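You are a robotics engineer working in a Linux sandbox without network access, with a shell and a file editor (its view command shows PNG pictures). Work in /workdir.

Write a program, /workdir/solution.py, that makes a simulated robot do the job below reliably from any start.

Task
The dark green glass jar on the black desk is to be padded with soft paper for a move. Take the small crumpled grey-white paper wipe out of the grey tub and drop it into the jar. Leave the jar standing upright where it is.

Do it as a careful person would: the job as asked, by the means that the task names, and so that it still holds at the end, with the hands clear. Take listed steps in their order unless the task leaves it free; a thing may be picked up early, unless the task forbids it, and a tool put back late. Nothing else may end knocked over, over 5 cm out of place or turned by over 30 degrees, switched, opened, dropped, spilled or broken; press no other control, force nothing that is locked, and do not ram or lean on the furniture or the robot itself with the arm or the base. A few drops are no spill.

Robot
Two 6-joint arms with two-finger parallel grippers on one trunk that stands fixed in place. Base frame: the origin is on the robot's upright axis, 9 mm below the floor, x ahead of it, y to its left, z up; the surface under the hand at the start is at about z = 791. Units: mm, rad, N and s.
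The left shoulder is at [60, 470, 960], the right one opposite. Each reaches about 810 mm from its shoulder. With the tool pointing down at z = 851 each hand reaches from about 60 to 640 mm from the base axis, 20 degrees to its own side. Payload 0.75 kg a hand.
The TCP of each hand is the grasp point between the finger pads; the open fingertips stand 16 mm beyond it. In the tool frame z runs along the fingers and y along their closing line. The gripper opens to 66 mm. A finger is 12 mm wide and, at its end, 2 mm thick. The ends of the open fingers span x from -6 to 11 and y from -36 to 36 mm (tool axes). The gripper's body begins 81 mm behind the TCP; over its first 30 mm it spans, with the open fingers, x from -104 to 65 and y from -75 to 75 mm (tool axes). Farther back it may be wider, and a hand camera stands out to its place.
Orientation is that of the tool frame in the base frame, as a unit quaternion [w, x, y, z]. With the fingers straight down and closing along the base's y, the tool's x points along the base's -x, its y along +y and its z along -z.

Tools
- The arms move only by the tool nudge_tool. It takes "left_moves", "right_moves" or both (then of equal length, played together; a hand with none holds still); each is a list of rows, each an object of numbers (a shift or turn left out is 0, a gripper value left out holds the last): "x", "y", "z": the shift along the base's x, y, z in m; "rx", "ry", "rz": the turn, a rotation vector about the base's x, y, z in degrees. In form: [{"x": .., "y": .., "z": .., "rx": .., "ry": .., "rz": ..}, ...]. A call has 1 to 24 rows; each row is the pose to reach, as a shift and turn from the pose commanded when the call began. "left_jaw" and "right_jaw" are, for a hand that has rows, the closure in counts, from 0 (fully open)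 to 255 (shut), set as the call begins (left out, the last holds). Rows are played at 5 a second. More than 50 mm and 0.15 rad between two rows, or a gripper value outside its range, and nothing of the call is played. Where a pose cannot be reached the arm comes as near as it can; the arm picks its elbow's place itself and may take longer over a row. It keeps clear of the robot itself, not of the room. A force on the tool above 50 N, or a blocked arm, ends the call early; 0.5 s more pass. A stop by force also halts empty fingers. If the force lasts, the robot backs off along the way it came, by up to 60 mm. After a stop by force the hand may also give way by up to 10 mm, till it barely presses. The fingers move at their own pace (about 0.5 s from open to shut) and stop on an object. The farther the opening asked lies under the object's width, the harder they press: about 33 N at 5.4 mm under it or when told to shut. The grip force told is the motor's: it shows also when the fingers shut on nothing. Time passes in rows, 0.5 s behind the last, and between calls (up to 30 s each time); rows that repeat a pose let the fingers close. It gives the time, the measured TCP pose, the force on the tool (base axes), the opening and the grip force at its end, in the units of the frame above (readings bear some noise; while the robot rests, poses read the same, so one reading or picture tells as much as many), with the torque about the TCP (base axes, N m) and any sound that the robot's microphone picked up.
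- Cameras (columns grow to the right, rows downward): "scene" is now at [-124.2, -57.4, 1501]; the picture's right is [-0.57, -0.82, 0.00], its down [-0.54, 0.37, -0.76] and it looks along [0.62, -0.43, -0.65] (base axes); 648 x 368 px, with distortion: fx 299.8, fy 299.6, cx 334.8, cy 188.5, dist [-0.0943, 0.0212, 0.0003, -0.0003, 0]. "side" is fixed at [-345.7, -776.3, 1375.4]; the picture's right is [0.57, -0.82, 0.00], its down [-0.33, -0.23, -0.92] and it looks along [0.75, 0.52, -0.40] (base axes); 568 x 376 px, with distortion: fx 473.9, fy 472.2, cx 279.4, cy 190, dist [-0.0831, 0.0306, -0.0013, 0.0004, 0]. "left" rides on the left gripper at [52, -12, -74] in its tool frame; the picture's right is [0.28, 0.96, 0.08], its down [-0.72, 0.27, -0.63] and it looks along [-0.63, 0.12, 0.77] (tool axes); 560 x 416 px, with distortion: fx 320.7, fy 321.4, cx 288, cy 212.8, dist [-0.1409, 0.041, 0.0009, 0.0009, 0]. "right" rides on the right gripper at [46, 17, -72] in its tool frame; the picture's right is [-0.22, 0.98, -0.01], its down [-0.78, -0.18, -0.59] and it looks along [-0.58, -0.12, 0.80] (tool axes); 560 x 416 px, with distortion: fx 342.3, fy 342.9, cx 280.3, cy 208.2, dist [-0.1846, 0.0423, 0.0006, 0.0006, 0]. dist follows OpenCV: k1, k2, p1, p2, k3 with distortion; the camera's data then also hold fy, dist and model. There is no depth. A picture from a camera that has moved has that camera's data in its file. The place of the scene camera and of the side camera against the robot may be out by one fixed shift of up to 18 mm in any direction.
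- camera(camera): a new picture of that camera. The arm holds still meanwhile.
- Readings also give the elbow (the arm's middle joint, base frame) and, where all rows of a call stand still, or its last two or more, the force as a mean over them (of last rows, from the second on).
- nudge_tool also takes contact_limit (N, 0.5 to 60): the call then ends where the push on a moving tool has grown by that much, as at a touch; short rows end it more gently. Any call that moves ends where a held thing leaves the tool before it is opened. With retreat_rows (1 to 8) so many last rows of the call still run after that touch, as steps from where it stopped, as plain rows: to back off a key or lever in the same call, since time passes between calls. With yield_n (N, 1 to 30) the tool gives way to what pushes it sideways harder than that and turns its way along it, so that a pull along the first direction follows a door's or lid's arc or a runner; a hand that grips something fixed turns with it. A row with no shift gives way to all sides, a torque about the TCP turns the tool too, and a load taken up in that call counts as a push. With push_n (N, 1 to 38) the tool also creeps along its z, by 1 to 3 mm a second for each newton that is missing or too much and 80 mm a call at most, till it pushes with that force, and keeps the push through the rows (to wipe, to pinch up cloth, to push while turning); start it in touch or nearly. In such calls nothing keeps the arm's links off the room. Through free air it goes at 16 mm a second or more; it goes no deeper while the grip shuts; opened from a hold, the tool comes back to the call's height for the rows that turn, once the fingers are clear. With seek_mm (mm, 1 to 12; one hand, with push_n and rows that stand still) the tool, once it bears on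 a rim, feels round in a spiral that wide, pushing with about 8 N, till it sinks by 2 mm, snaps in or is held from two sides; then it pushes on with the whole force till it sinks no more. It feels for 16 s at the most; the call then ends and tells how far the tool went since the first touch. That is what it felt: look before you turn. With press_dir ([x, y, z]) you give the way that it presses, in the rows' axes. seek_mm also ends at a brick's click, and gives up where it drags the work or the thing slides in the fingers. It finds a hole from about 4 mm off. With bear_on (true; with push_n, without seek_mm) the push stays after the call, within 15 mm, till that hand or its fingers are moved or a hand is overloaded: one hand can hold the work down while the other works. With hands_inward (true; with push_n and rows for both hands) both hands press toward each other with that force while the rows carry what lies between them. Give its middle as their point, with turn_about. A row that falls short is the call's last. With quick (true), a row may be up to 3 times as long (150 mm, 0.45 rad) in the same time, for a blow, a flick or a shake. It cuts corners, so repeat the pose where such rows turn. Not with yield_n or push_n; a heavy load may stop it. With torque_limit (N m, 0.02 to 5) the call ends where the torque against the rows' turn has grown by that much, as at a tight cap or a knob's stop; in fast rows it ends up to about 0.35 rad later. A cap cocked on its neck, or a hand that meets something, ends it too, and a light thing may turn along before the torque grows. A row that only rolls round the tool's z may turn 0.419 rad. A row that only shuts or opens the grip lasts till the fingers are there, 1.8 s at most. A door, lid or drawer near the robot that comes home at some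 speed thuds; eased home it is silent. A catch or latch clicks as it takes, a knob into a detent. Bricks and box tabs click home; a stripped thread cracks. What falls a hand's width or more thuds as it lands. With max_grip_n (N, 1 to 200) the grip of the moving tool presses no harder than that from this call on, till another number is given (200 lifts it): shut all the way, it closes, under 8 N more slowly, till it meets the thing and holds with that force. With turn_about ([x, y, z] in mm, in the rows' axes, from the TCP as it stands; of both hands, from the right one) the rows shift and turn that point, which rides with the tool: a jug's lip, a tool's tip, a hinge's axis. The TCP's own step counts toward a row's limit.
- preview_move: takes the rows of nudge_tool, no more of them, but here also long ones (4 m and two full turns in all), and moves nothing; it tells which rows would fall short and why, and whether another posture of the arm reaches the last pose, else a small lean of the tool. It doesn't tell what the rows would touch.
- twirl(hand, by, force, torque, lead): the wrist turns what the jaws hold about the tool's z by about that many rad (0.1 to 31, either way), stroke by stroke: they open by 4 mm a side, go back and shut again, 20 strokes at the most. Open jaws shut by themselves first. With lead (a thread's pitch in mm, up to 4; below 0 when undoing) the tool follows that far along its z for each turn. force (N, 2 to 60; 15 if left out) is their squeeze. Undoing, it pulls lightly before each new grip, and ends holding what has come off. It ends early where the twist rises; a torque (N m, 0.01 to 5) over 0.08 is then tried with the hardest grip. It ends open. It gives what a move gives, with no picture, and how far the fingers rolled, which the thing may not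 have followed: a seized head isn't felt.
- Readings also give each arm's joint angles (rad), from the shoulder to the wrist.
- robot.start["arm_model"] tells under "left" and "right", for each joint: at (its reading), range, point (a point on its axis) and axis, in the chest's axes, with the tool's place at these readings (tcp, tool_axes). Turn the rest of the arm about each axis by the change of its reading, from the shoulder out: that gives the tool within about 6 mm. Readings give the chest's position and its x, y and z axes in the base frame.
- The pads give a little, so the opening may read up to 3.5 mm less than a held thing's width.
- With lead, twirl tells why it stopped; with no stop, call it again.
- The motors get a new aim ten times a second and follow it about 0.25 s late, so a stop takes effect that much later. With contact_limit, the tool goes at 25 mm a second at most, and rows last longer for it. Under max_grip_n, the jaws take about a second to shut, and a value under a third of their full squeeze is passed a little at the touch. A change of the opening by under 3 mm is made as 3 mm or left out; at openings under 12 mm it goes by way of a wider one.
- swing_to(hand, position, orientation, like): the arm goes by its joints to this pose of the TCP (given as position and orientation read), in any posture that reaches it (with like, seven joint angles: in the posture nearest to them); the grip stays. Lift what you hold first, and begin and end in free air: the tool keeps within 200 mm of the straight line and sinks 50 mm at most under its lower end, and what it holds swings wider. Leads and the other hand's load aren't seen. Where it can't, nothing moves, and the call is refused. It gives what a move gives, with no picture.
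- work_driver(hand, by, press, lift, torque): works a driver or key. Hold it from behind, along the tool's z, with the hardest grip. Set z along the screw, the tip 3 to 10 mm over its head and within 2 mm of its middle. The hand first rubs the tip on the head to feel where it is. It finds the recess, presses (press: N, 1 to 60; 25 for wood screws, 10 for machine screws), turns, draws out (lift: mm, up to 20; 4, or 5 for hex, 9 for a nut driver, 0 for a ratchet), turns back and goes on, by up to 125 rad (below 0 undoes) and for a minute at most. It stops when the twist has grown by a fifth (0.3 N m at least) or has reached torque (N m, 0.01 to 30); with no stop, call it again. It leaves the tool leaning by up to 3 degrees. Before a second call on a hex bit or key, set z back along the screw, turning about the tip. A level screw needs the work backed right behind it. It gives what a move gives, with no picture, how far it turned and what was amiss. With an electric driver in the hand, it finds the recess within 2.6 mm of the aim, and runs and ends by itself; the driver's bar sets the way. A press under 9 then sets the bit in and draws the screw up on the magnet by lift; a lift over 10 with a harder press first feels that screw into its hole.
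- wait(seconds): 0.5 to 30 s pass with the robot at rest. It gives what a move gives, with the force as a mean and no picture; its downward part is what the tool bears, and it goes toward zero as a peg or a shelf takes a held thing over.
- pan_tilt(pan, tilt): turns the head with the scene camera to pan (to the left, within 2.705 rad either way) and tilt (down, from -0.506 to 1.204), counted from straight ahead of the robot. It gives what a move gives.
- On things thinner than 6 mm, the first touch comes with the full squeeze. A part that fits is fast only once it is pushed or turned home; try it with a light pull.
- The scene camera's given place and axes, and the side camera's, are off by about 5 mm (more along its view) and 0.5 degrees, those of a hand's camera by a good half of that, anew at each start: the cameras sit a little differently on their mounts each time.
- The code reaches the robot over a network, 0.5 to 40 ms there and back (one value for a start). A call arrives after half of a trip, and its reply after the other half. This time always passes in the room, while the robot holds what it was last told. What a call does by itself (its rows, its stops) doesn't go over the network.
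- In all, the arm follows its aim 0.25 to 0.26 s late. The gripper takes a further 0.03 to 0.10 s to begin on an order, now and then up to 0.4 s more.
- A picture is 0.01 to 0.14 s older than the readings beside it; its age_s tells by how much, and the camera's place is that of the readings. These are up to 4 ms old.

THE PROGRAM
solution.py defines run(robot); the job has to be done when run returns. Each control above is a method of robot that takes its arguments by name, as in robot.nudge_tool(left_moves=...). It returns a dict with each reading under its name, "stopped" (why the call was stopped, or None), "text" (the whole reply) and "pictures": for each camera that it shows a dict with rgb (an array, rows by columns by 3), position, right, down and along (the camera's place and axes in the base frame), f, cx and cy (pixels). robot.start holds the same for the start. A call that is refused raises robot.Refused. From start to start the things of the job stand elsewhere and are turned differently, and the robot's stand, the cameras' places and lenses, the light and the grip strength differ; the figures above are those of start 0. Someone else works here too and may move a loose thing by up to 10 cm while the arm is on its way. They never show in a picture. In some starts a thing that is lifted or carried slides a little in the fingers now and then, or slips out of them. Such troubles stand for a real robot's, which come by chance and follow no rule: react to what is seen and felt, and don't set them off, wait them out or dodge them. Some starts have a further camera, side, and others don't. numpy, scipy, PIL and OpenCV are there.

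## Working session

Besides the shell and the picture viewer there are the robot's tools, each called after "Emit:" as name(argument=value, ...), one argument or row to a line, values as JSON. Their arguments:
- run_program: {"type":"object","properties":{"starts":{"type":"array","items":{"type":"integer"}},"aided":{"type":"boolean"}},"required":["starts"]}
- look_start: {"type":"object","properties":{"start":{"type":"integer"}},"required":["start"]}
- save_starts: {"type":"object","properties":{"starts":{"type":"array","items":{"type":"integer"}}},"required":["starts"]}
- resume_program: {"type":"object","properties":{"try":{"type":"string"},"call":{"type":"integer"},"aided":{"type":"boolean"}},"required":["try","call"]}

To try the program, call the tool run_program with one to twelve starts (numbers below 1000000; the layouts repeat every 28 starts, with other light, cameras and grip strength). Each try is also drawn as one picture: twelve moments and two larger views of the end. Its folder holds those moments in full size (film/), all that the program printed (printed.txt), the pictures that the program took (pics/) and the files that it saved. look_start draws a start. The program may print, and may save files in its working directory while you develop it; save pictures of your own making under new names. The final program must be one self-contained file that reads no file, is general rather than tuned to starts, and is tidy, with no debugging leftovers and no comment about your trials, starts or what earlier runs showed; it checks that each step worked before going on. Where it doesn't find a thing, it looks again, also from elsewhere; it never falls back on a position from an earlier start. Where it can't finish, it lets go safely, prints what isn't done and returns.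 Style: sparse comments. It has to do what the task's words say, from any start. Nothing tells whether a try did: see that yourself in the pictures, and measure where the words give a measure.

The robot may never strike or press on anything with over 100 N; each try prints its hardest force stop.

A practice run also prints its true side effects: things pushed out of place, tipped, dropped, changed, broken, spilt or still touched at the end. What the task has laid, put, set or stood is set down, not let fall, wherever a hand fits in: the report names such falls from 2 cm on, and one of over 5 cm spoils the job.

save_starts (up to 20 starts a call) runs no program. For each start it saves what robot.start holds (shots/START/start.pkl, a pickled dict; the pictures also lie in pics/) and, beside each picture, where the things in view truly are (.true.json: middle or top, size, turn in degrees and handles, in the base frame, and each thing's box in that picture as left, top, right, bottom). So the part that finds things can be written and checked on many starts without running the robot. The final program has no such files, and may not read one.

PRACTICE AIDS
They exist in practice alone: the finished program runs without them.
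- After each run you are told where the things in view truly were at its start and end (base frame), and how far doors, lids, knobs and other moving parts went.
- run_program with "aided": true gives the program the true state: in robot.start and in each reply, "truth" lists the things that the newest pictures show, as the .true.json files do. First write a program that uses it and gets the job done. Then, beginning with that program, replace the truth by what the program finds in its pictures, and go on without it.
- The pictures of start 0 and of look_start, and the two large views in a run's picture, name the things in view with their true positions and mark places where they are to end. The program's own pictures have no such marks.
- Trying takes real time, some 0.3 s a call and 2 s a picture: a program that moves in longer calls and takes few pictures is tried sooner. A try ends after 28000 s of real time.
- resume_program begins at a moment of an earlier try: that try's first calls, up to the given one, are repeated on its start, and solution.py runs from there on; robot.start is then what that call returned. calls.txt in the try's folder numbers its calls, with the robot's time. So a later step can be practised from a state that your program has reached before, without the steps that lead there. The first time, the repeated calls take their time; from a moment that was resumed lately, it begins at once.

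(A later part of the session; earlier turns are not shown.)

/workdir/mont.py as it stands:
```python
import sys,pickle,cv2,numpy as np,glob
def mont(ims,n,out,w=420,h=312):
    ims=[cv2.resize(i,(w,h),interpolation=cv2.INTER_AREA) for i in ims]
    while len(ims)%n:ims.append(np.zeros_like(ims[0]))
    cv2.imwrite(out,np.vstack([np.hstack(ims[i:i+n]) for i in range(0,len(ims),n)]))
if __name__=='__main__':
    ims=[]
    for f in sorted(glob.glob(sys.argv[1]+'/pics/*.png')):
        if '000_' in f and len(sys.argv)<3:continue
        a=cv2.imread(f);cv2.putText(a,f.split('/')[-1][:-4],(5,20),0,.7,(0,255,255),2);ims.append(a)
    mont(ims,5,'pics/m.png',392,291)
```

```bash
cd /workdir && cat src/task.py; cat devtail.py; cat dev.py; cat build.py ed.py
```

```text
# ---------------------------------------------------------------- the workplace

class Overview:
    """The head's picture of the desk, pieced together from where no arm was in the way."""

    def __init__(self, robot, arms):
        self.robot, self.arms = robot, arms
        self.view = self.miss = None
        self.shift = np.zeros(3)
        self.head, self.screen = self.find_monitor()
        self.bearing = heading_of(self.screen - self.head)
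        robot.pan_tilt(pan=float(self.bearing) + 0.1, tilt=0.72)

    def find_monitor(self):
        view = View(self.robot.start["pictures"]["scene"])
        for pan in (0.0, 0.9, -0.9, 1.8, -1.8, 0.0):
            middle = find_screen_middle(view)
            if middle is not None:
                return view.origin, view.origin + 1050 * view.rays(middle)
            self.robot.pan_tilt(pan=pan, tilt=0.6)
            view = take_picture(self.robot, "scene")
        raise Trouble("the desk is not in sight")

    def passes(self, rays):
        return np.min([arm.miss(self.view.origin, rays, arm.position, arm.axes) for arm in self.arms], axis=0)

    def refresh(self):
        old, self.view = self.view, take_picture(self.robot, "scene")
        self.view.origin += self.shift
        miss = np.minimum(self.passes(self.view.rays(self.view.pixels())), 30)
        if old is not None:
            shared, keep = np.minimum(miss, self.miss) > 0, self.miss > miss
            gain = np.median((self.view.rgb[shared] + 1) / (old.rgb[shared] + 1), axis=0)
            self.view.rgb[keep] = np.minimum(gain * old.rgb[keep], 255)
            miss = np.maximum(miss, self.miss)
        self.miss = miss

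    def refresh_if_open(self, point):
        is_open = self.passes(unit(point - self.view.origin)) > 30
        if is_open:
            self.refresh()
        return is_open

    def renew(self, blocks):
        """Take the picture anew, drawing in the arms that hide parts of the desk."""
        self.view = None
        self.refresh()
        aside, down, _ = np.radians(lattice(np.arange(-24, 49, 3), np.arange(20, 63, 3), [0])).T
        rays = tool_axes(self.bearing + aside, np.pi / 2 - down)[:, :, 2]
        unseen = self.passes(rays) < 15
        in_front = [arm for arm in self.arms if level(heading_of(arm.position - self.head)) @ level(self.bearing) > 0.64]
        for _ in range(2):
            moved = False
            for arm in in_front:
                now = arm.miss(self.view.origin, rays, arm.position, arm.axes) < 15
                stands = arm.stands(self.screen)
                hides = np.array([arm.miss(self.view.origin, rays, *stand) < 15 for stand in stands])
                best = np.argmin(hides @ (unseen + 0.1))
                if np.mean(unseen & now & ~hides[best]) > 0.015:
                    arm.move(*stands[best], step=40.0, blocks=blocks)
                    moved = True
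            if moved:
                self.refresh()
                unseen &= self.passes(rays) < 15

    def anchor(self, wipe):
        """Shift the head's camera so that it sees the wipe where the hand has found it."""
        view = self.view
        rays = view.rays(view.pixels())
        offsets = wipe - view.origin - rays * (rays @ (wipe - view.origin))[..., None]
        likeness = wipe_likeness(view, wipe) * (np.linalg.norm(offsets + self.shift, axis=-1) < 50)
        if likeness.max() > 0.5:
            column, row = peak(likeness)
            self.shift += offsets[row, column]
            view.origin += offsets[row, column]


class Desk:
    """Where things stand, as the overview shows it. Lengths in the desk's own frame grow with its scale."""

    def __init__(self, view, z=None):
        self.view = view
        corners = find_screen_edge(view)
        if corners is None:
            raise Trouble("the desk is not in sight")
        scales = np.arange(0.8, 1.2, 0.002)
        self.scale = min(scales, key=lambda scale: abs(
            apart(*view.onto(corners, FLOOR + scale * (DESK_HEIGHT + SCREEN_RISE))) - scale * SCREEN_WIDTH))
        self.z = FLOOR + self.scale * DESK_HEIGHT if z is None else z
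        self.scale = (self.scale + (self.z - FLOOR) / DESK_HEIGHT) / 2
        left, right = view.onto(corners, self.z + self.scale * SCREEN_RISE)
        self.inward = heading_of(np.cross(left - right, UP))
        self.corner = at_height(left, self.z)
        self.frame = self.scale * np.array([level(self.inward), unit(left - right), UP])
        self.jar_radius = self.scale * JAR_RADIUS
        foot = self.find_vessel(jar_likeness(view), self.jar_radius)
        if foot is None:
            raise Trouble("the jar is not in sight")
        self.mouth = foot + JAR_HEIGHT * self.jar_radius * UP
        self.glass = self.find_vessel(glass_likeness(view), self.scale * GLASS_RADIUS)
        self.tub = []

    def place(self, points):
        return self.corner + points @ self.frame

    def covers(self, points):
        local = ((points - self.corner) @ np.linalg.inv(self.frame))[..., :2]
        return np.all((local > DESK_TOP[:, 0]) & (local < DESK_TOP[:, 1]), axis=-1)

    def find_vessel(self, likeness, radius):
        feet = self.place(lattice(np.arange(*DESK_TOP[0], 5), np.arange(*DESK_TOP[1], 5), [0]))
        foot, score = find_upright(self.view, likeness, feet, radius, JAR_HEIGHT * radius)
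        return foot if score > 0.4 else None

    def wipe_spots(self, earlier=None):
        """Likely places of the wipe, best first; what is new since the earlier picture counts more."""
        view = self.view
        places = view.onto(view.pixels(), self.z + WIPE_RISE)
        score = wipe_likeness(view, self.place(np.r_[DESK_TOP.mean(1), 0]))
        if earlier is not None:
            change = view.shade() - earlier.shade()
            change = blur(np.abs(blur(change, 1.0) - blur(change, 12.0)), 3.0)
            score = score + 0.6 * ramp(change, 0.04, 0.2)
        score = score * self.covers(places)
        spots = []
        while len(spots) < 3 and score.max() > 0.5:
            column, row = peak(score)
            spots.append(places[row, column])
            score[np.linalg.norm(places - spots[-1], axis=-1) < 60] = 0
        return spots

    def blocks(self, with_jar=True):
        found = [Block(self.place(np.r_[a, 0]), self.place(np.r_[b, 0]), self.scale * radius,
                       self.z + self.scale * top, self.z + self.scale * bottom)
                 for a, b, radius, top, bottom in FURNITURE]
        found += [Block(corner, self.tub[i - 1], 2, corner[2]) for i, corner in enumerate(self.tub)]
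        if self.glass is not None:
            radius = self.scale * GLASS_RADIUS
            found.append(Block(self.glass, self.glass, radius, self.z + JAR_HEIGHT * radius + 5))
        if with_jar:
            found.append(Block(self.mouth, self.mouth, self.jar_radius, self.mouth[2]))
        return found


class WipeTrack:
    """The wipe as one hand's camera has seen it so far."""

    def __init__(self, arm, guess):
        self.arm, self.guess, self.middle = arm, guess, guess
        self.sightings = []

    @property
    def floor(self):
        return self.middle[2] - WIPE_RISE

    def look(self, reach):
        """Take in one more picture; tell whether it shows the wipe and agrees with the others."""
        view = self.arm.look()
        near = np.linalg.norm(view.onto(view.pixels(), self.middle[2]) - self.middle, axis=-1) < reach
        likeness = wipe_likeness(view, self.middle) * (near & ~view.hidden)
        if likeness.max() < 0.55:
            return False
        patch = trace_wipe(view, peak(likeness), self.middle)
        if self.sightings and not view.shows(patch):
            return True
        rays = view.rays(patch)
        ray = unit(rays.mean(0))
        size = np.sqrt(2 * np.mean(np.sum((rays - ray) ** 2, 1)))
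        self.sightings.append(Sighting(self.arm.position, view, ray, size))
        self.middle, self.radius, self.tilt, self.misfit = triangulate(self.sightings, self.guess)
        return self.misfit < 4.5


# ---------------------------------------------------------------- the job

class Job:
    def __init__(self, robot):
        readings = dict(robot.start)
        self.robot = robot
        self.arms = [Arm(robot, side, readings) for side in SIDES]
        self.overview = self.desk = self.arm = None
        self.first_view = self.tub_middle = self.lost_at = None
        self.needs_relay = False

    def attempt(self):
        """One go at the job from wherever things are now; tell whether it is done."""
        if self.arm is None or not self.arm.loaded:
            spots = self.survey()
            carrier, helper = sorted(self.arms, key=lambda arm: apart(arm.shoulder, self.desk.mouth))
            self.arm, idle = (helper, carrier) if self.needs_relay else (carrier, helper)
            self.stand_aside(idle, spots[0])
            self.pick(self.search(spots))
            if self.needs_relay:
                self.needs_relay = False
                self.set_down_in_tub(self.arms)
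                return False
        self.drop()
        return True

    def survey(self):
        """Look the desk over with the head; give the places where the hand should look for the wipe."""
        self.overview = self.overview or Overview(self.robot, self.arms)
        self.overview.renew(self.desk.blocks() if self.desk else ())
        self.desk = Desk(self.overview.view, self.desk and self.desk.z)
        spots = self.desk.wipe_spots(self.first_view)
        self.first_view = self.first_view or self.overview.view
        self.fit_tub(spots)
        spots += [spot for spot in (self.lost_at, self.tub_middle) if spot is not None]
        return [at_height(spot, self.desk.z + WIPE_RISE) for spot in spots]

    def fit_tub(self, spots):
        desk = self.desk
        known = [] if self.tub_middle is None else [self.tub_middle]
        along = desk.place(lattice([DESK_TOP[0, 0] + 200], np.arange(*DESK_TOP[1], 250) + 125, [0]))
        for guess in [*known, *spots, *along]:
            corners, score = find_tub(desk.view, at_height(guess, desk.z), desk.inward)
            if score > 0.78:
                desk.tub, self.tub_middle = corners, corners.mean(0)
                return
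        raise Trouble("the tub is not in sight")

    def stand_aside(self, arm, wipe):
        def room(position):
            return min(apart(position, wipe), apart(position, self.desk.mouth))

        stand = max(arm.stands(self.overview.screen), key=lambda stand: min(room(stand[0]), 460))
        if room(arm.position) < min(room(stand[0]), 460) - 30:
            arm.move(*stand, step=40.0, blocks=self.desk.blocks())

    def search(self, spots):
        self.arm.let_go()
        for spot in spots:
            track = self.inspect(spot)
            if track is not None:
                self.overview.anchor(track.middle)
                self.desk = Desk(self.overview.view, track.floor - 2)
                self.fit_tub([track.middle])
                return track
        raise Trouble("the wipe is not in sight")

    def inspect(self, spot):
        """Look at a place from three sides; give the wipe's track if it lies there."""
        arm, blocks = self.arm, self.desk.blocks()
        track = WipeTrack(arm, spot)
        outward = 40 if arm.side == "left" else -40
        refreshed = False
        for height, aside, reach in ((210, 0, 170), (155, outward, 70), (130, -outward, 50)):
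            arm.move(*arm.pose_to_see(track.middle, height, aside, blocks), blocks=blocks)
            if not track.look(reach):
                return None
            refreshed = refreshed or self.overview.refresh_if_open(track.middle)
        return track if len(track.sightings) > 1 else None

    def pick(self, track):
        arm, blocks = self.arm, self.desk.blocks()
        plan = plan_pinch(arm, track.middle, track.floor, blocks)
        if not plan.works:
            raise OutOfReach(f"the {arm.side} hand cannot get at the wipe")
        if plan.gap < FULL_GAP:
            arm.set_gap(plan.gap)
        arm.move(plan.position + 85 * way_out(plan.axes), plan.axes, blocks=blocks)
        hover = plan.position + 26 * way_out(plan.axes) + min(plan.clearance / 2, 8) * plan.axes[:, 0]
        arm.move(hover, plan.axes, step=12.0)
        if not track.look(35):
            raise Trouble("the wipe is no longer where it was")
        pinch = pinch_position(track.middle, track.floor, arm.axes)
        aside = (pinch - arm.position) @ arm.axes[:, 1]
        if abs(aside) > 6:
            arm.move(arm.position + aside * arm.axes[:, 1], step=8.0)
        arm.settle(pinch)
        if not track.look(25):
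            raise Trouble("the wipe is not between the fingers")
        arm.settle(pinch_position(track.middle, track.floor, arm.axes), within=4.0)
        self.lost_at = track.middle
        arm.grip()
        arm.rise(self.desk.mouth[2] + 60)

    def set_down_in_tub(self, arms):
        """Lay the wipe where all of these arms can get at it."""
        arm, desk, blocks = self.arm, self.desk, self.desk.blocks()
        shares = np.linspace(0.2, 0.8, 5)
        sides = np.array([desk.tub[1] - desk.tub[0], desk.tub[3] - desk.tub[0], UP])
        spots = at_height(desk.tub[0], desk.z + WIPE_RISE) + lattice(shares, shares, [0]) @ sides
        spot = min(spots, key=lambda spot: sum(plan_pinch(one, spot, desk.z + 4, blocks).cost for one in arms))
        plan = plan_pinch(arm, spot, desk.z + 4, blocks)
        if not plan.works:
            raise Trouble("there is no room to lay the wipe down")
        arm.move(plan.position + 100 * way_out(plan.axes), plan.axes, blocks=blocks)
        arm.move(plan.position + 20 * way_out(plan.axes), step=15.0)
        arm.settle(plan.position)
        self.lost_at = spot
        arm.let_go(plan.gap)
        arm.rise(desk.mouth[2] + 60)

    def drop(self):
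        arm, desk = self.arm, self.desk
        for _ in range(4):
            plan = plan_release(arm, desk.mouth, HELD, desk.inward, desk.blocks(with_jar=False))
            if not plan.works:
                raise Trouble("the hand cannot get over the jar")
            arm.move(before(plan.position, desk.inward), plan.axes, blocks=desk.blocks())
            if self.jar_is_where_planned(plan) and self.centre_over_jar():
                break
            arm.rise(desk.mouth[2] + 70)
        else:
            raise Trouble("the jar does not stay in sight")
        self.lost_at = desk.mouth
        arm.let_go()
        inside = self.sees_wipe_in_jar()
        arm.move(before(arm.position, desk.inward, 10, 30), step=10.0)
        inside = inside or self.sees_wipe_in_jar()
        arm.move(before(plan.position, desk.inward, 130, 70), step=20.0)
        if not inside:
            raise Trouble("the wipe is not seen in the jar")

    def jar_is_where_planned(self, plan):
        arm, desk = self.arm, self.desk
        for back in (110, 55, 190, 10):
            lookout = before(plan.position, desk.inward, back)
            if apart(arm.position, lookout) > 25:
                arm.move(lookout, step=20.0)
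            mouth, seen = fit_jar(arm.look(), desk.mouth, desk.jar_radius, 135, 6)
            if seen > 0.2:
                shift, desk.mouth = apart(mouth, desk.mouth), mouth
                self.height = (plan.position + plan.axes @ HELD)[2] - desk.z - JAR_HEIGHT * desk.jar_radius
                return shift < 35
        raise Trouble("the jar is not in sight")

    def centre_over_jar(self):
        arm, desk = self.arm, self.desk

        def goal():
            return desk.mouth + self.height * UP - arm.axes @ HELD

        for back, up in ((45, 40), (10, 20), (0, 0), (0, 0), (0, 0)):
            arm.move(before(goal(), desk.inward, back, up), step=8.0 + back / 5)
            mouth, seen = fit_jar(arm.look(), desk.mouth, desk.jar_radius, 20 + back, 6 + up / 2)
            if seen < 0.2:
                return False
            desk.mouth = mouth
            if np.linalg.norm((goal() - arm.position) * [1, 1, 0.5]) < 3.5:
                return True
        return apart(goal(), arm.position) < 7

    def sees_wipe_in_jar(self):
        return lies_in_jar(self.arm.look(), self.desk.mouth, self.desk.jar_radius) > 0.66

    def recover(self, trouble):
        arm = self.arm
        if isinstance(trouble, OutOfReach):
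            self.needs_relay = not self.needs_relay
        if isinstance(trouble, Slipped):
            self.lost_at = arm.position
        if arm is not None:
            arm.rise(self.desk.mouth[2] + 80)

    def give_up(self):
        if self.arm is not None and self.arm.loaded:
            try:
                self.set_down_in_tub([self.arm])
            except (Trouble, self.robot.Refused):
                self.arm.let_go()


def run(robot):
    job, trouble = Job(robot), None
    for _ in range(ATTEMPTS):
        try:
            if trouble is not None:
                job.recover(trouble)
            trouble = None
            if job.attempt():
                print("The wipe is in the jar.")
                return
        except (Trouble, robot.Refused) as error:
            trouble = error
    job.give_up()
    print(f"Not done: the wipe has not been put into the jar ({trouble}).")

import pickle,sys,traceback,time
OPT=@OPT@
class Log:
    def __init__(s,r):
        s.r=r;s.start=r.start;s.Refused=r.Refused;s.log=[('start',{},r.start)];s.T={};s.note(r.start);s.t=0
    def note(s,o):
        t=o.get('truth') or []
        if isinstance(t,dict):t=t.get('things',[])
        for x in t:
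            n=x['name']
            if n in s.T and n!='book' and apart(x['centre'],s.T[n]['centre'])>4 and not (n=='crumpled wipe' and G.get('picked')):P('MOVED',n,s.T[n]['centre'],x['centre'],loud=1)
            s.T[n]=x
    def __getattr__(s,n):
        def f(**k):
            fr=sys._getframe(1);tag=''
            while fr and not tag:
                if isinstance(fr.f_locals.get('self'),Job):tag=fr.f_code.co_name
                fr=fr.f_back
            if 'hook' in G:G['hook'](n,tag,k)
            o=getattr(s.r,n)(**k);s.t=o.get('time',s.t);s.note(o);s.log.append((n+':'+tag,k,dict(o,T=dict(s.T))))
            if o.get('stopped'):P('STOP',tag,o['stopped'][:90],loud='left the tool' not in o['stopped'])
            if 'heard' in o['text']:P('heard',tag,o.get('heard'))
            return o
        return f
G={}
def P(*a,loud=0):
    print('%.0f'%G['b'].t if 'b' in G else 0,*a,file=G['F'])
    if loud and not (G.get('quiet') and a[0]=='MOVED'):print('%.0f'%G['b'].t,*a)
def spy(owner,name,show,fail=None):
    f=owner[name] if isinstance(owner,dict) else getattr(owner,name)
    def g(*a,**k):
        try:r=f(*a,**k)
        except Exception as e:
            if fail:fail(e)
            raise
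        show(r,*a,**k);return r
    if isinstance(owner,dict):owner[name]=g
    else:setattr(owner,name,g)
def tw(n='crumpled wipe'):
    t=G['b'].T.get(n)
    if not t:return np.zeros(3)
    return np.array(t['centre'][:2]+[t['foot_top_z'][1]]) if n=='pen jar' else np.array(t['centre'])
def dump(job,*a):
    d=job.desk;v=d.view;im=np.ascontiguousarray((255*(v.rgb[...,::-1]/255.)**.7).astype(np.uint8));I=lambda p:v.project(p).round().astype(np.int32)
    for b in d.blocks():cv2.polylines(im,[I(np.array([at_height(b.a,max(b.bottom,d.z)),at_height(b.a,b.top),at_height(b.b,b.top),at_height(b.b,max(b.bottom,d.z))]))],False,(0,0,255))
    cv2.polylines(im,[I(d.place(lattice(DESK_TOP[0],DESK_TOP[1],[0])[[0,1,3,2]]))],True,(0,255,255))
    G['n']=G.get('n',0)+1;cv2.imwrite('desk%d.png'%G['n'],im)
    P('desk z %.0f sc %.3f in %.1f'%(d.z,d.scale,np.degrees(d.inward)),'jar',d.mouth-tw('pen jar'),'shift',job.overview.shift,'glass',d.glass)
spy(Arm,'move',lambda r,a,p,*x,**k:P('  mv',a.side[0],p,'err',a.position-p,'F%.0f'%np.linalg.norm(a.readings[a.side+'_contact_force']),'g',a.gap,a.readings[a.side+'_grip_force'],'REACH'*('reach' in a.readings['text'])))
spy(Arm,'grip',lambda r,a:(G.update(picked=1),P('grip',a.gap,a.readings[a.side+'_grip_force'])))
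spy(WipeTrack,'look',lambda r,t,*a:P('look',r,len(t.sightings),t.middle-tw(),'r%.1f'%getattr(t,'radius',0),'m%.1f'%getattr(t,'misfit',0),'tool',(t.middle-t.arm.position)@t.arm.axes))
spy(Job,'fit_tub',lambda r,j,*a:dump(j))
spy(Job,'survey',lambda r,j:P('spots',[(s-tw()).round().tolist() for s in r]))
spy(Job,'attempt',lambda r,j:P('attempt',r,loud=not r),lambda e:P('TROUBLE',repr(e)[:150],loud=1))
spy(Job,'centre_over_jar',lambda r,j,*a:P('centred',r,tw()-tw('pen jar')))
spy(globals(),'find_tub',lambda r,*a:P('tub %.2f'%r[1]))
spy(globals(),'find_upright',lambda r,*a:P('upright %.2f'%r[1]))
spy(globals(),'fit_jar',lambda r,*a:P('jar',r[0]-tw('pen jar'),'%.2f'%r[1]))
spy(globals(),'lies_in_jar',lambda r,*a:P('inside %.2f'%r))
ang=lambda p:(Rotation.from_matrix(p.axes).as_euler('ZYZ',degrees=True)*[1,-1,1]+[0,180,0]).round()
spy(globals(),'plan_release',lambda r,*a:P('release',ang(r),'clr %.0f'%r.clearance))
spy(globals(),'plan_pinch',lambda r,*a:sys._getframe(2).f_code.co_name[0]!='<' and P('pinch',ang(r),r.gap,'clr %.0f'%r.clearance))
real_run=run
def run(robot):
    np.set_printoptions(suppress=True,precision=1);G.clear();G['F']=open('out.txt','w');G['b']=b=Log(robot)
    try:
        exec(OPT,globals());real_run(b)
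    except Exception:print(traceback.format_exc()[-900:])
    finally:P('end cpu %.0f'%time.process_time());pickle.dump(b.log,open('log.pkl','wb'));G['F'].close()
exec(open('src/core.py').read());exec(open('src/vision.py').read());exec(open('src/task.py').read())
import pickle,glob,sys,time
from room2 import desk,TT,YAW,truth
from mont import mont
np.set_printoptions(suppress=True,precision=1,linewidth=200)
def shots(R=range(40)):
    for s in R:
        d=pickle.load(open(f'shots/{s}/start.pkl','rb'));yield s,'start','scene',d['pictures']['scene'],{**TT(s%28),**truth(s)},d
def logged(pat,tags=None,cam=None):
    for f in sorted(glob.glob(f'runs/{pat}/log.pkl')):
        s=int(f.split('start')[1].split('/')[0]);L=pickle.load(open(f,'rb'));T=dict(TT(s%28));rd=dict(L[0][2])
        for n,k,o in L:
            t=o.get('truth') or []
            if isinstance(t,dict):t=t['things']
            for x in t:T[x['name']]=x
            if not n.startswith('camera'):
                rd.update({a:b for a,b in o.items() if a!='pictures' or n=='start'});continue
            c=k['camera'];tag=n.split(':')[1]
            if (tags is None or tag in tags) and (cam is None or (c=='scene')==(cam=='scene')):yield s,tag,c,o['pictures'][c],dict(T),dict(rd)
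def bgr(v,g=.7):return np.ascontiguousarray((255*(np.clip(v.rgb,0,255)[...,::-1]/255.)**g).astype(np.uint8))
def label(a,t):cv2.putText(a,str(t),(5,22),0,.7,(0,255,255),2);return a
pt=lambda p:tuple(int(round(x)) for x in p)
class Rb:pass
def armof(rd,side):
    r=Rb();r.start=rd;return Arm(r,side,rd)
class Replay:
    Refused=KeyError
    def __init__(s,run):s.L=pickle.load(open(f'runs/{run}/log.pkl','rb'));s.start=s.L[0][2];s.i=0
    def __getattr__(s,n):
        def f(**k):
            s.i+=1;assert s.L[s.i][0].startswith(n),(s.i,n,s.L[s.i][0]);return s.L[s.i][2]
        return f
def composite(run):
    r=Replay(run);j=Job(r);o=Overview(r,j.arms)
    while r.i+1<len(r.L) and r.L[r.i+1][0].endswith('survey'):
        if r.L[r.i+1][0].startswith('camera'):
            if r.L[r.i][0].startswith('camera'):break
            o.refresh()
        else:j.arms[0].readings.update(r.nudge_tool())
    return o,r.L[r.i][2]['T']
import sys
s=''.join(open(f'/workdir/src/{n}.py').read() for n in('core','vision','task'))
if len(sys.argv)>1:s+=open('/workdir/devtail.py').read().replace('@OPT@',repr(open(sys.argv[2]).read() if len(sys.argv)>2 else ''))
exec(compile(s,'solution.py','exec'),{'__name__':'__main__'});open('/workdir/solution.py','w').write(s);print('built',s.count('\n'))
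class F:
    def __init__(s,n):s.p=f'/workdir/src/{n}.py';s.t=open(s.p).read()
    def rep(s,a,b,n=1):
        assert s.t.count(a)==n,(s.t.count(a),a);s.t=s.t.replace(a,b);s.save();return s
    def cut(s,a,b,new):
        i=s.t.index(a);j=s.t.index(b,i+1) if b else len(s.t);s.t=s.t[:i]+new+s.t[j:];s.save();return s
    def save(s):open(s.p,'w').write(s.t)
C,V,K=F('core'),F('vision'),F('task')
```

View /workdir/start0/pics/000_scene.png

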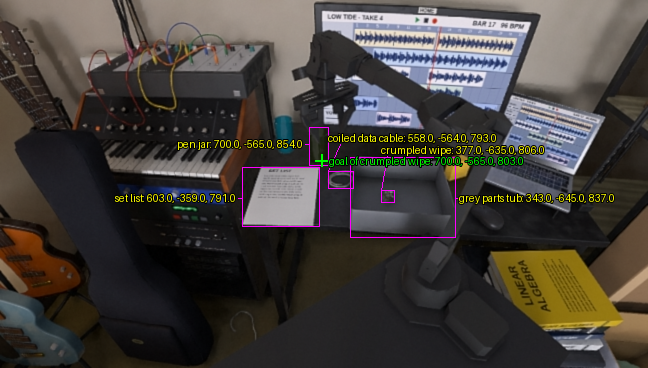

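```bash
cd /workdir && ls runs | tr '\n' ' '; echo; cat lp.py; cat v9.py; cat opt_touch.py; cat runs/012_start17/out.txt; cat runs/013_start0/out.txt
```

```text
003_start0 003_start1 003_start16 003_start19 004_start10 004_start15 004_start17 004_start18 004_start2 004_start20 004_start23 004_start25 004_start26 004_start4 004_start5 004_start7 005_start0 005_start23 005_start28 006_start61 006_start73 006_start79 006_start81 006_start82 007_start82 008_start82 009_start82 010_start33 010_start38 010_start48 010_start54 011_start33 011_start38 011_start54 012_start0 012_start17 012_start19 012_start26 013_start0 013_start13 013_start15 013_start2 013_start20 013_start23 013_start26 013_start27 013_start4 013_start7 
import sys,pickle,cv2,numpy as np
from mont import mont
# usage: lp.py ncols width run:tags[:slice] ...
ims=[]
for spec in sys.argv[3:]:
    d,tags,*sl=spec.split(':');L=pickle.load(open(f'runs/{d}/log.pkl','rb'));t=0;cur=[]
    for i,(n,k,o) in enumerate(L):
        t=o.get('time',t)
        if n.startswith('camera') and any((n.split(':')[1]+'/'+k['camera']).startswith(x) or x==k['camera'] for x in tags.split(',')):
            p=o['pictures'][k['camera']];a=np.ascontiguousarray((255*(p['rgb'][...,::-1]/255.)**.75).astype(np.uint8))
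            cv2.putText(a,'%s #%d t%.0f %s'%(d.split('start')[1],i,t,n.split(':')[1][:8]),(5,405 if a.shape[0]>400 else 25),0,.9,(0,255,255),2);cur.append(a)
    ims+=cur[slice(*[int(x) if x else None for x in sl])] if sl else cur
n=int(sys.argv[1]);w=int(sys.argv[2]);mont(ims,n,'pics/m.png',w,int(w*.72))
exec(open('dev.py').read())
import itertools
ims=[];cnt={}
for s,tag,c,p,T,rd in itertools.chain(logged('006*',['h0','j2'],'hand'),logged('01[23]*',['jar_is_where_planned','centre_over_jar'],'hand')):
    cnt[s,tag]=cnt.get((s,tag),0)+1
    if cnt[s,tag]!=(1 if tag[0]!='c' else 2):continue
    v=View(p);a=armof(rd,c);a.camera=(v.origin-a.position)@a.axes
    for side in(-1,1):v.hide(a.position+finger_points(a.gap,side,[16,-10,-35,-50])@a.axes.T)
    out=a.axes@unit(np.cross([0,1,0],HELD-a.camera));m=a.position+a.axes@HELD
    e,q=find_held_edge(v,m,out,a.axes[:,1]);im=bgr(v);cv2.circle(im,pt(v.project(m)),4,(255,0,0),-1);cv2.circle(im,pt(v.project(m+e*out)),5,(0,0,255),-1)
    im=np.ascontiguousarray(im[:260,110:400]);cv2.putText(im,'%d e%.0f q%.2f t%.0f'%(s,e,q,(T['crumpled wipe']['centre']-m)@out),(5,250),0,.8,(0,255,255),2);ims.append(im)
mont(ims,10,'pics/m.png',190,170)
old_grip=Arm.grip
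def grip(a):
    if not G.get('touched'):
        G['touched']=1;b=G['b'];p0=a.position;G['quiet']=1
        def nd(z,gap):
            a.readings.update(b.nudge_tool(**{a.side+'_moves':[{'z':z/1000}]*2,a.side+'_jaw':int(255*(1-gap/66))}))
        st=lambda:np.r_[tw('grey parts tub')[:2],tw()[:2]]
        nd(22,66);nd(-14,66);gap=66
        for i in range(30):
            nd(-1.5,gap);s0=st();gap=124-gap;nd(0,gap);d=np.abs(st()-s0)
            P('  touch',a.position,d)
            if d[:2].max()>=2 or (d[2:].max()>=2 and 'grey parts tub' not in b.T):break
        P('CONTACT',a.position-p0);b.log.append(('contact:x',{},dict(a.readings)));b.camera(camera=a.side)
        q=a.position;nd(20,66);a.slack=np.zeros(3);a.settle(q+9*UP)
    old_grip(a)
Arm.grip=grip
ATTEMPTS=2
3   mv l [ 241.1  555.  1099.9] err [-4.3 -2.9  0.2] F10 g 65.9 0.0 
6   mv r [ 260.  -466.7 1099.9] err [-5.8 -2.6 13.2] F9 g 65.9 0.0 
6 upright 1.00
6 upright 1.00
6 tub 0.88
6 desk z 686 sc 0.902 in 44.7 jar [20.5 11.1 -3.1] shift [0. 0. 0.] glass [365.2 773.8 685.5]
6 spots [[16.0, -8.0, -1.0], [22.0, -32.0, -1.0]]
11   mv l [340.3 341.2 909.5] err [-1.1  3.1 -1.6] F12 g 65.9 0.0 
11 look True 1 [-2.1 -0.9 -2.4] r19.4 m0.1 tool [-78.8  25.2 214. ]
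13   mv l [368.8 383.4 853.6] err [ 2.4 -1.   0. ] F7 g 65.9 0.2 
13 look True 2 [-0.6  1.8 -3.2] r19.6 m0.2 tool [-62.4 -17.3 160.3]
14   mv l [359.2 308.9 827.8] err [-1.9 -0.8 -1.8] F13 g 65.9 0.0 
14 look True 3 [ 1.   2.4 -2.7] r19.3 m0.8 tool [-58.5  58.3 129.8]
14 upright 1.00
14 upright 1.00
14 tub 0.88
14 desk z 682 sc 0.899 in 44.7 jar [ 8.2 18.8 -6.6] shift [-11.4   9.1  -4.7] glass [353.3 781.5 682.3]
14 pinch [-19.  10.  -0.] 66.0 clr 34
18   mv l [430.3 344.3 797.7] err [-0.8 -1.3 -3.2] F14 g 65.9 0.0 
19   mv l [427.8 345.2 737.5] err [ 1.2  0.3 -4. ] F7 g 65.9 0.0 
19 look True 4 [-1.4  1.  -1.8] r19.2 m0.9 tool [ 0.9 -2.7 34.8]
20   mv l [434.8 340.6 714.1] err [-4.1  2.2 -4.1] F15 g 65.9 0.1 
21   mv l [434.8 340.6 714.1] err [-1.3  0.4 -2.2] F10 g 65.9 0.0 
22   mv l [434.8 340.6 714.1] err [-1.6  0.2 -1.5] F8 g 65.9 0.0 
22 look True 5 [-1.6  0.5 -2. ] r19.3 m0.9 tool [ 1.   0.1 13.6]
24 grip 12.0 2.5
26   mv l [426.5 343.  802.6] err [ 0.5 -0.4 -4. ] F14 g 11.9 2.6 
27   mv l [379.8 359.  853.4] err [2.8 0.2 4. ] F15 g 11.9 2.2 
27 release [  17.   39. -168.] clr 11
34   mv l [370.3 698.3 874.5] err [ 2.  -1.2  2.1] F13 g 11.9 1.7 
34 jar [ 1.6  5.3 -6.1] 0.37
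36   mv l [410.1 730.7 860.4] err [2.7 1.8 2.1] F13 g 11.9 2.2 
36 jar [-0.9  0.8  2.6] 0.61
37   mv l [432.4 750.7 849. ] err [ 3.4  1.6 -0.6] F14 g 11.9 2.2 
37 jar [-0.4  1.   2.6] 0.50
38   mv l [440.1 758.  829. ] err [ 3.   1.6 -0.7] F14 g 11.9 2.2 
38 jar [-0.9  0.5  2.1] 0.48
39   mv l [439.5 757.6 828.5] err [-0.6  1.5 -2.3] F16 g 11.9 2.3 
39 jar [-0.4  0.7  1.1] 0.53
39 centred True [-6.  1. 16.]
41 inside 0.80
43   mv l [431.9 752.3 856.5] err [0.2 1.3 0.6] F15 g 65.9 0.0 
44   mv l [356.  684.3 889.5] err [1.1 2.6 5.8] F14 g 65.9 0.2 
44 attempt True
44 end cpu 7
4   mv r [ 174.3 -634.1 1099.8] err [4.9 0.2 1.1] F6 g 66.1 0.1 
5   mv r [ 246.5 -542.1 1099.8] err [-4.5 -2.8  0.3] F12 g 66.1 0.1 
5 upright 0.95
5 upright 0.99
5 tub 0.95
5 desk z 791 sc 1.042 in -38.8 jar [ 46.7 -13.2   1.2] shift [0. 0. 0.] glass [ 886.8 -503.7  790.5]
5 spots [[32.0, -16.0, -1.0], [202.0, 483.0, -1.0], [-4.0, -24.0, -1.0]]
9   mv r [ 340.5 -580.3 1014.5] err [-2.5  4.1 -3.5] F14 g 66.1 0.0 
9 look True 1 [0.8 8.7 4. ] r20.2 m0.4 tool [-49.2 -26.  203.5]
10   mv r [ 311.2 -614.2  965. ] err [ 2.9 -1.8  1. ] F7 g 66.1 0.0 
10 look True 2 [ 5.  -4.3 -3.1] r20.8 m0.7 tool [-60.2   9.5 167.5]
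11   mv r [ 362.2 -564.3  932.9] err [-1.   1.9  0.6] F13 g 66.1 0.1 
11 look True 3 [ 1.1  0.7 -4.9] r21.0 m1.1 tool [-43.9 -56.5 133.6]
11 upright 0.95
11 upright 0.99
11 tub 0.97
11 desk z 785 sc 1.032 in -38.8 jar [11.6 -4.7 -5.3] shift [-20.  -0. -16.] glass [ 850.5 -495.9  785.1]
11 pinch [-27.  10.  -0.] 66.0 clr 47
14   mv r [ 372.8 -631.5  900.5] err [ 0.9  0.9 -0.3] F7 g 66.1 0.2 
16   mv r [ 370.4 -630.3  840.3] err [-3.6 -0.2 -3.5] F9 g 66.1 0.0 
16 look True 4 [ 1.7 -2.6 -4.6] r21.0 m1.2 tool [-7.4 -0.9 37.3]
17   mv r [ 379.9 -638.3  816.1] err [-5.   1.5 -2.7] F13 g 66.1 0.1 
18   mv r [ 379.9 -638.3  816.1] err [ 1.7 -1.5 -1. ] F13 g 66.1 0.1 
18 look True 5 [ 1.3 -1.8 -3.4] r20.9 m1.2 tool [ 6.3  1.2 11.6]
22   touch [ 385.8 -640.3  823.2] [0. 0. 0. 0.]
24   touch [ 386.  -640.1  821.4] [0. 0. 0. 0.]
26   touch [ 386.4 -641.1  821.5] [0. 0. 0. 0.]
28   touch [ 386.1 -640.8  819.3] [0. 0. 0. 0.]
30   touch [ 385.9 -640.7  818.9] [0. 0. 0. 0.]
32   touch [ 386.5 -640.5  817.2] [0. 0. 0. 0.]
34   touch [ 385.1 -640.6  814.9] [0. 0. 0. 0.]
36   touch [ 385.  -640.2  813.6] [0. 0. 0. 0.]
38   touch [ 384.9 -639.6  813. ] [0. 1. 0. 1.]
40 MOVED grey parts tub [343.0, -646.0, 837.0] [346.0, -643.0, 837.0]
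40   touch [ 386.3 -640.6  812.9] [3. 3. 3. 2.]
40 CONTACT [ 4.7 -0.8 -2.2]
41 MOVED crumpled wipe [380.0, -634.0, 806.0] [374.0, -631.0, 806.0]
41 MOVED grey parts tub [346.0, -643.0, 837.0] [341.0, -641.0, 837.0]
42   mv r [ 386.3 -640.6  821.9] err [ 6.2 -3.   5.1] F9 g 65.8 0.1 
42   mv r [ 386.3 -640.6  821.9] err [-0.8 -0.7 -0.3] F14 g 65.8 0.0 
44 grip 11.0 0.9
46   mv r [ 379.4 -638.6  911.3] err [-0.4 -1.4  7.8] F11 g 11.0 0.9 
47   mv r [ 334.9 -616.5  972.7] err [ 5.4 -2.8 10.8] F15 g 11.0 1.5 
47 release [-39.  36. 180.] clr 59
54 TROUBLE Slipped('the wipe is not in the fingers')
61   mv r [ 174.3 -634.1 1099.8] err [2. 4. 6.] F9 g 4.1 0.1 
61 upright 0.94
61 upright 0.99
61 tub 0.95
61 desk z 785 sc 1.031 in -39.7 jar [16.6 -7.9 -5.4] shift [-20.  -0. -16.] glass [ 852.5 -498.1  785.1]
61 spots [[-5.0, -28.0, -8.0], [-94.0, -327.0, -8.0], [-420.0, -106.0, -8.0], [68.0, 77.0, -8.0], [-211.0, -77.0, -8.0]]
67   mv r [ 465.3 -544.2 1009.1] err [ 5.1 -1.  -2.8] F17 g 66.1 0.0 
67 look True 1 [-7.3  4.2 24.7] r22.9 m1.7 tool [-66.9  -0.8 178.8]
69   mv r [ 477.3 -571.3  986.7] err [ 0.7 -4.  -2.9] F16 g 66.1 0.0 
69 look True 2 [  2.4 -13.6  20.1] r24.7 m2.6 tool [-68.6   6.2 160.4]
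70   mv r [ 516.2 -516.1  957.1] err [ 0.  -1.6 -2.5] F18 g 66.1 0.2 
70 look False 2 [  2.4 -13.6  20.1] r24.7 m2.6 tool [-45.2 -55.7 130.1]
73   mv r [ 407.3 -795.1 1009.1] err [ 3.4 -3.2 -3.8] F21 g 66.1 0.0 
73 look True 1 [ -93.4 -351.3  -34.9] r12.0 m3.7 tool [-95.9 -47.5 245.7]
74   mv r [ 376.1 -851.1  927.1] err [ 2.5 -4.8 -4.8] F7 g 66.1 0.1 
74 look True 2 [ -85.4 -347.1  -14.3] r11.0 m4.3 tool [-67.3  24.8 152.1]
75   mv r [ 438.8 -794.9  922.7] err [-6.4  6.1 -9.6] F20 g 66.1 0.0 
75 look False 3 [-108.6 -326.1   -0.9] r11.9 m4.9 tool [-50.5 -63.7 128.4]
79   mv r [ 130.6 -578.2 1009.1] err [ 2.5 -4.6  7.1] F11 g 66.1 0.0 
79 look False 0 [-419.8 -106.2   -7.9] r0.0 m0.0 tool [-65.7 -31.6 224.8]
82   mv r [ 528.8 -458.2 1009.1] err [ 2.8  4.  -6.7] F22 g 66.1 0.2 
82 look False 0 [68.5 77.1 -7.9] r0.0 m0.0 tool [-82.8 -35.2 206.4]
85   mv r [ 278.6 -570.8 1009.1] err [0.9 4.6 2.1] F14 g 66.1 0.0 
85 look False 0 [-211.1  -76.5   -7.9] r0.0 m0.0 tool [-84.7 -36.2 216.1]
85 TROUBLE Trouble('the wipe is not in sight')
85 end cpu 9
```

```bash
cd /workdir && python lp.py 4 450 013_start0:inspect/right:3:11
```

```text
(no output)
```

View /workdir/pics/m.png

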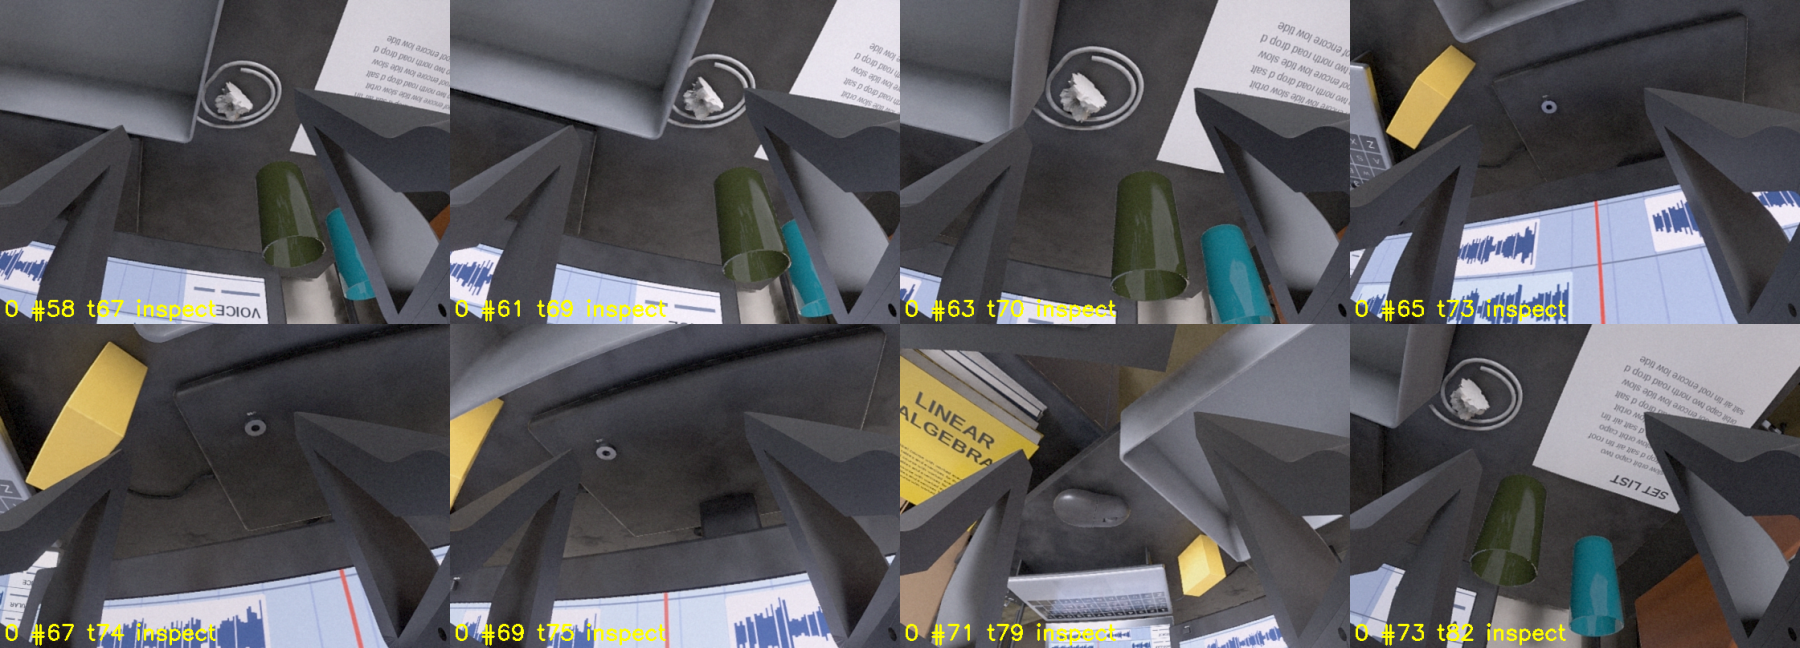

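```bash
cd /workdir && cat > an4.py <<'E'
exec(open('dev.py').read())
for f in sorted(glob.glob('runs/01[23]*/log.pkl')):
    L=pickle.load(open(f,'rb'));s=''
    for n,k,o in L:
        if n=='camera:inspect':s+=k['camera'][0]
    print(f.split('/')[1],s)
E
python an4.py; cat room2.py | head -40; cat plancheck.py; for r in 007 008 009; do echo $r; cat runs/${r}_start82/printed.txt | tail -12; done
```

```text
012_start0 
012_start17 lsll
012_start19 lsllrsrrlsll
012_start26 llsl
013_start0 rsrrrsrrrrrrrr
013_start13 lsll
013_start15 lsllllll
013_start2 llsl
013_start20 rsrr
013_start23 rsrr
013_start26 llslllsl
013_start27 lsll
013_start4 lslllsll
013_start7 llsllllll
from room import *
YAW={0:-40,1:6,2:5,3:49,4:42,5:3,6:4,7:2,8:50,9:7,10:-1,11:-2,12:-1,13:39,14:7,15:5,16:5,17:44,18:-7,19:-4,20:-5,21:45,22:2,23:-40,24:-7,25:-7,26:0,27:3}
def desk(s):
    T=TT(s%28);sc=(T['pen jar']['foot_top_z'][0]-9)/750;W=np.array(T['crumpled wipe']['centre']);W[2]=T['pen jar']['foot_top_z'][0]
    a=np.radians(YAW[s%28]);M=np.array([[np.cos(a),np.sin(a),0],[-np.sin(a),np.cos(a),0],[0,0,1]])
    return M,W,sc
def tri(obs):
    A=np.zeros((3,3));b=np.zeros(3)
    for s,c,uv in obs:
        p=pickle.load(open(f'shots/{s}/start.pkl','rb'))['pictures'][c];M,W,sc=desk(s)
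        d=M@ray(p,np.array(uv)/1.5)[0];d/=np.linalg.norm(d);o=M@(p['position']-W)/sc;Q=np.eye(3)-np.outer(d,d);A+=Q;b+=Q@o
    return np.linalg.solve(A,b)
if __name__=='__main__':
    print('mon bl',tri([(16,'scene',(444,277)),(20,'scene',(367,850-564)),(16,'side',(1140-972,346))]))
    print('mon tl',tri([(16,'scene',(433,90)),(20,'scene',(320,666-564)),(16,'side',(1122-972,96))]))
    print('mon tr',tri([(16,'scene',(776,100)),(20,'scene',(590,640-564)),(16,'side',(1405-972,94))]))
    print('syn ft',tri([(16,'scene',(296,363)),(20,'scene',(279,995-564)),(16,'side',(1097-972,465)),(4,'side',(1503-972,866-564))]))
    print('syn top',tri([(20,'scene',(245,858-564)),(4,'side',(1628-972,794-564)),(16,'side',(992-972,312))]))
    print('mod',tri([(16,'scene',(350,178)),(20,'scene',(243,810-564)),(16,'side',(1040-972,230)),(4,'side',(1608-972,741-564))]))
    print('tub',tri([(16,'scene',(487,416)),(20,'scene',(502,936-564)),(16,'side',(1372-972,398))]))
exec(open('src/core.py').read())
from room2 import desk,TT,YAW
import pickle,time
class Rb: pass
GL={17:(235,385),23:(215,375)}
def world(s):
    M,W,sc=desk(s);T=TT(s);f=lambda *p:W+sc*M.T@np.array(p,float)
    t=T.get('grey parts tub',dict(centre=f(-19,-28,45),size=np.array([300,260,90])*sc))
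    c=np.array(t['centre']);L,D,H=t['size'];C=[c+M.T@[a*D/2,b*L/2,0] for a,b in[(-1,-1),(-1,1),(1,1),(1,-1)]]
    tub=[Block(C[i],C[i-1],2,W[2]+H) for i in range(4)]
    g=f(*GL.get(s,(270,385)),0)
    room=[Block(f(275,259,0),f(275,-400,0),15,W[2]+540*sc),Block(g,g,36*sc,W[2]+138*sc),
      Block(f(155,506,0),f(155,1000,0),30*sc,W[2]+470*sc,W[2]+285*sc),Block(f(155,506,0),f(450,506,0),30*sc,W[2]+470*sc),Block(f(-45,537,0),f(450,537,0),30*sc,W[2]+150*sc)]
    return f,tub,room
def put(a,p,R):
    x,y,z,w=Rotation.from_matrix(R).as_quat();a.readings[a.side+'_position']=p;a.readings[a.side+'_orientation']=[w,x,y,z]
if __name__=='__main__':
  for s in range(28):
    r=Rb();r.start=pickle.load(open(f'shots/{s}/start.pkl','rb'));T=TT(s);f,tub,room=world(s)
    j=T['pen jar'];J=at_height(j['centre'],j['foot_top_z'][1]);W=np.array(T['crumpled wipe']['centre']);y=np.radians(YAW[s])
    a=Arm(r,'right' if s in(0,20,23) else 'left',dict(r.start));t=time.time()
    p=plan_release(a,J,np.array([5,0,11.]),y,room+tub);q=plan_pinch(a,W,j['foot_top_z'][0]+2,tub+room)
    e=lambda p:(Rotation.from_matrix(p.axes).as_euler('ZYZ',degrees=True)*[1,-1,1]+[-YAW[s],180,0]).round()
    u=at_height(q.position-50*level(a.heading_to(W)),J[2]+60);put(a,u,a.leaned_to_reach(u,a.heading_to(W),.2));P,R=a.path(entry_to(p.position,y),p.axes,30,np.zeros(3))
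    print(s,'drop',e(p),'h %.0f clr %.0f res %.2f'%((p.position+p.axes@[5,0,11]-J)[2],p.clearance,a.reserve(p.position,p.axes)),np.round(a.wrist_angles(p.position,p.axes),1),'route %d %.0f %.2f'%(len(P),a.clearance(P,R,10,room+tub).min(),a.reserve(P,R).min()),'| pick',e(q),q.gap,'clr %.0f'%(q.clearance),q.works,'%.2f'%(time.time()-t))
007
0 [ 5. -2. 29.] [11.4 -3.3 14.2] 2.6 False
24 [ 4. -8. 26.] [12.3  1.9 17.4] 24.3 False
44 [ -3. -15.  25.] [12.4 12.1 17. ] 44.5 False
mv [11. -4. 20.] [12.7 11.9 17.1] 44.5 False
8 [12. -4. 22.] [13.1 12.  17.1] 44.5 False
8 [12. -3. 20.] [12.8 11.1 17.4] 44.5 False
16 [11. -4. 20.] [13.  12.4 17.6] 44.5 False
16 [12. -4. 20.] [12.9 12.9 17.5] 44.5 False
30 [11. -6. 20.] [12.3 13.1 18.2] 44.5 False
30 [11. -6. 21.] [12.9 13.1 17.8] 44.5 False
45 [13. -5. 25.] [12.6 12.1 17.5] 44.5 False
008
0 [ 5. -2. 29.] [11.5 -3.3 14.1] 2.6 False
24 [ 4. -8. 26.] [12.2  1.9 17.3] 24.3 False
44 [ -3. -15.  25.] [12.4 12.1 16.9] 44.5 False
mv [11. -4. 20.] [12.6 11.5 17.4] 44.5 False
8 [12. -4. 22.] [12.6 11.4 17. ] 44.5 False
8 [11. -3. 20.] [12.1 11.5 17.1] 44.5 False
16 [11. -4. 20.] [12.6 12.2 17.8] 44.5 False
16 [12. -4. 20.] [12.6 12.5 17.9] 44.5 False
30 [11. -6. 20.] [12.9 12.6 18. ] 44.5 False
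30 [11. -6. 21.] [12.9 12.9 18. ] 44.5 False
45 [13. -5. 24.] [12.7 12.3 17.9] 44.5 False
009
0 [ 5. -2. 29.] [11.5 -3.3 14.1] 2.6 False
mv [ 5. -8. 25.] [12.1 11.5 16.8] 44.2 False
('g', 24) [ 7. -8. 25.] [12.1 11.8 17.4] 44.2 False
('g', 14) [ 8. -8. 26.] [13.2 11.  16.9] 44.2 False
('rot', 2) [ 7. -8. 25.] [12.2 11.6 17. ] 44.2 False
('rot', 1) [ 7. -8. 18.] [12.8 11.7 16.4] 44.2 False
('rot', 0) [ 7. -7. 16.] [12.4 11.8 17.8] 44.2 False
('sh', 1, 10) [ 6. -9. 15.] [12.8 12.5 17.8] 44.2 False
('sh', 0, 15) [ 7. -9.  9.] [13.1 12.2 17. ] 44.2 False
('sh', 2, -20) [ 5. -8. 21.] [13.4 12.4 17.8] 44.2 False
('sh', 2, -45) [ 6. -8. 26.] [12.4 12.6 17.4] 44.2 False
```

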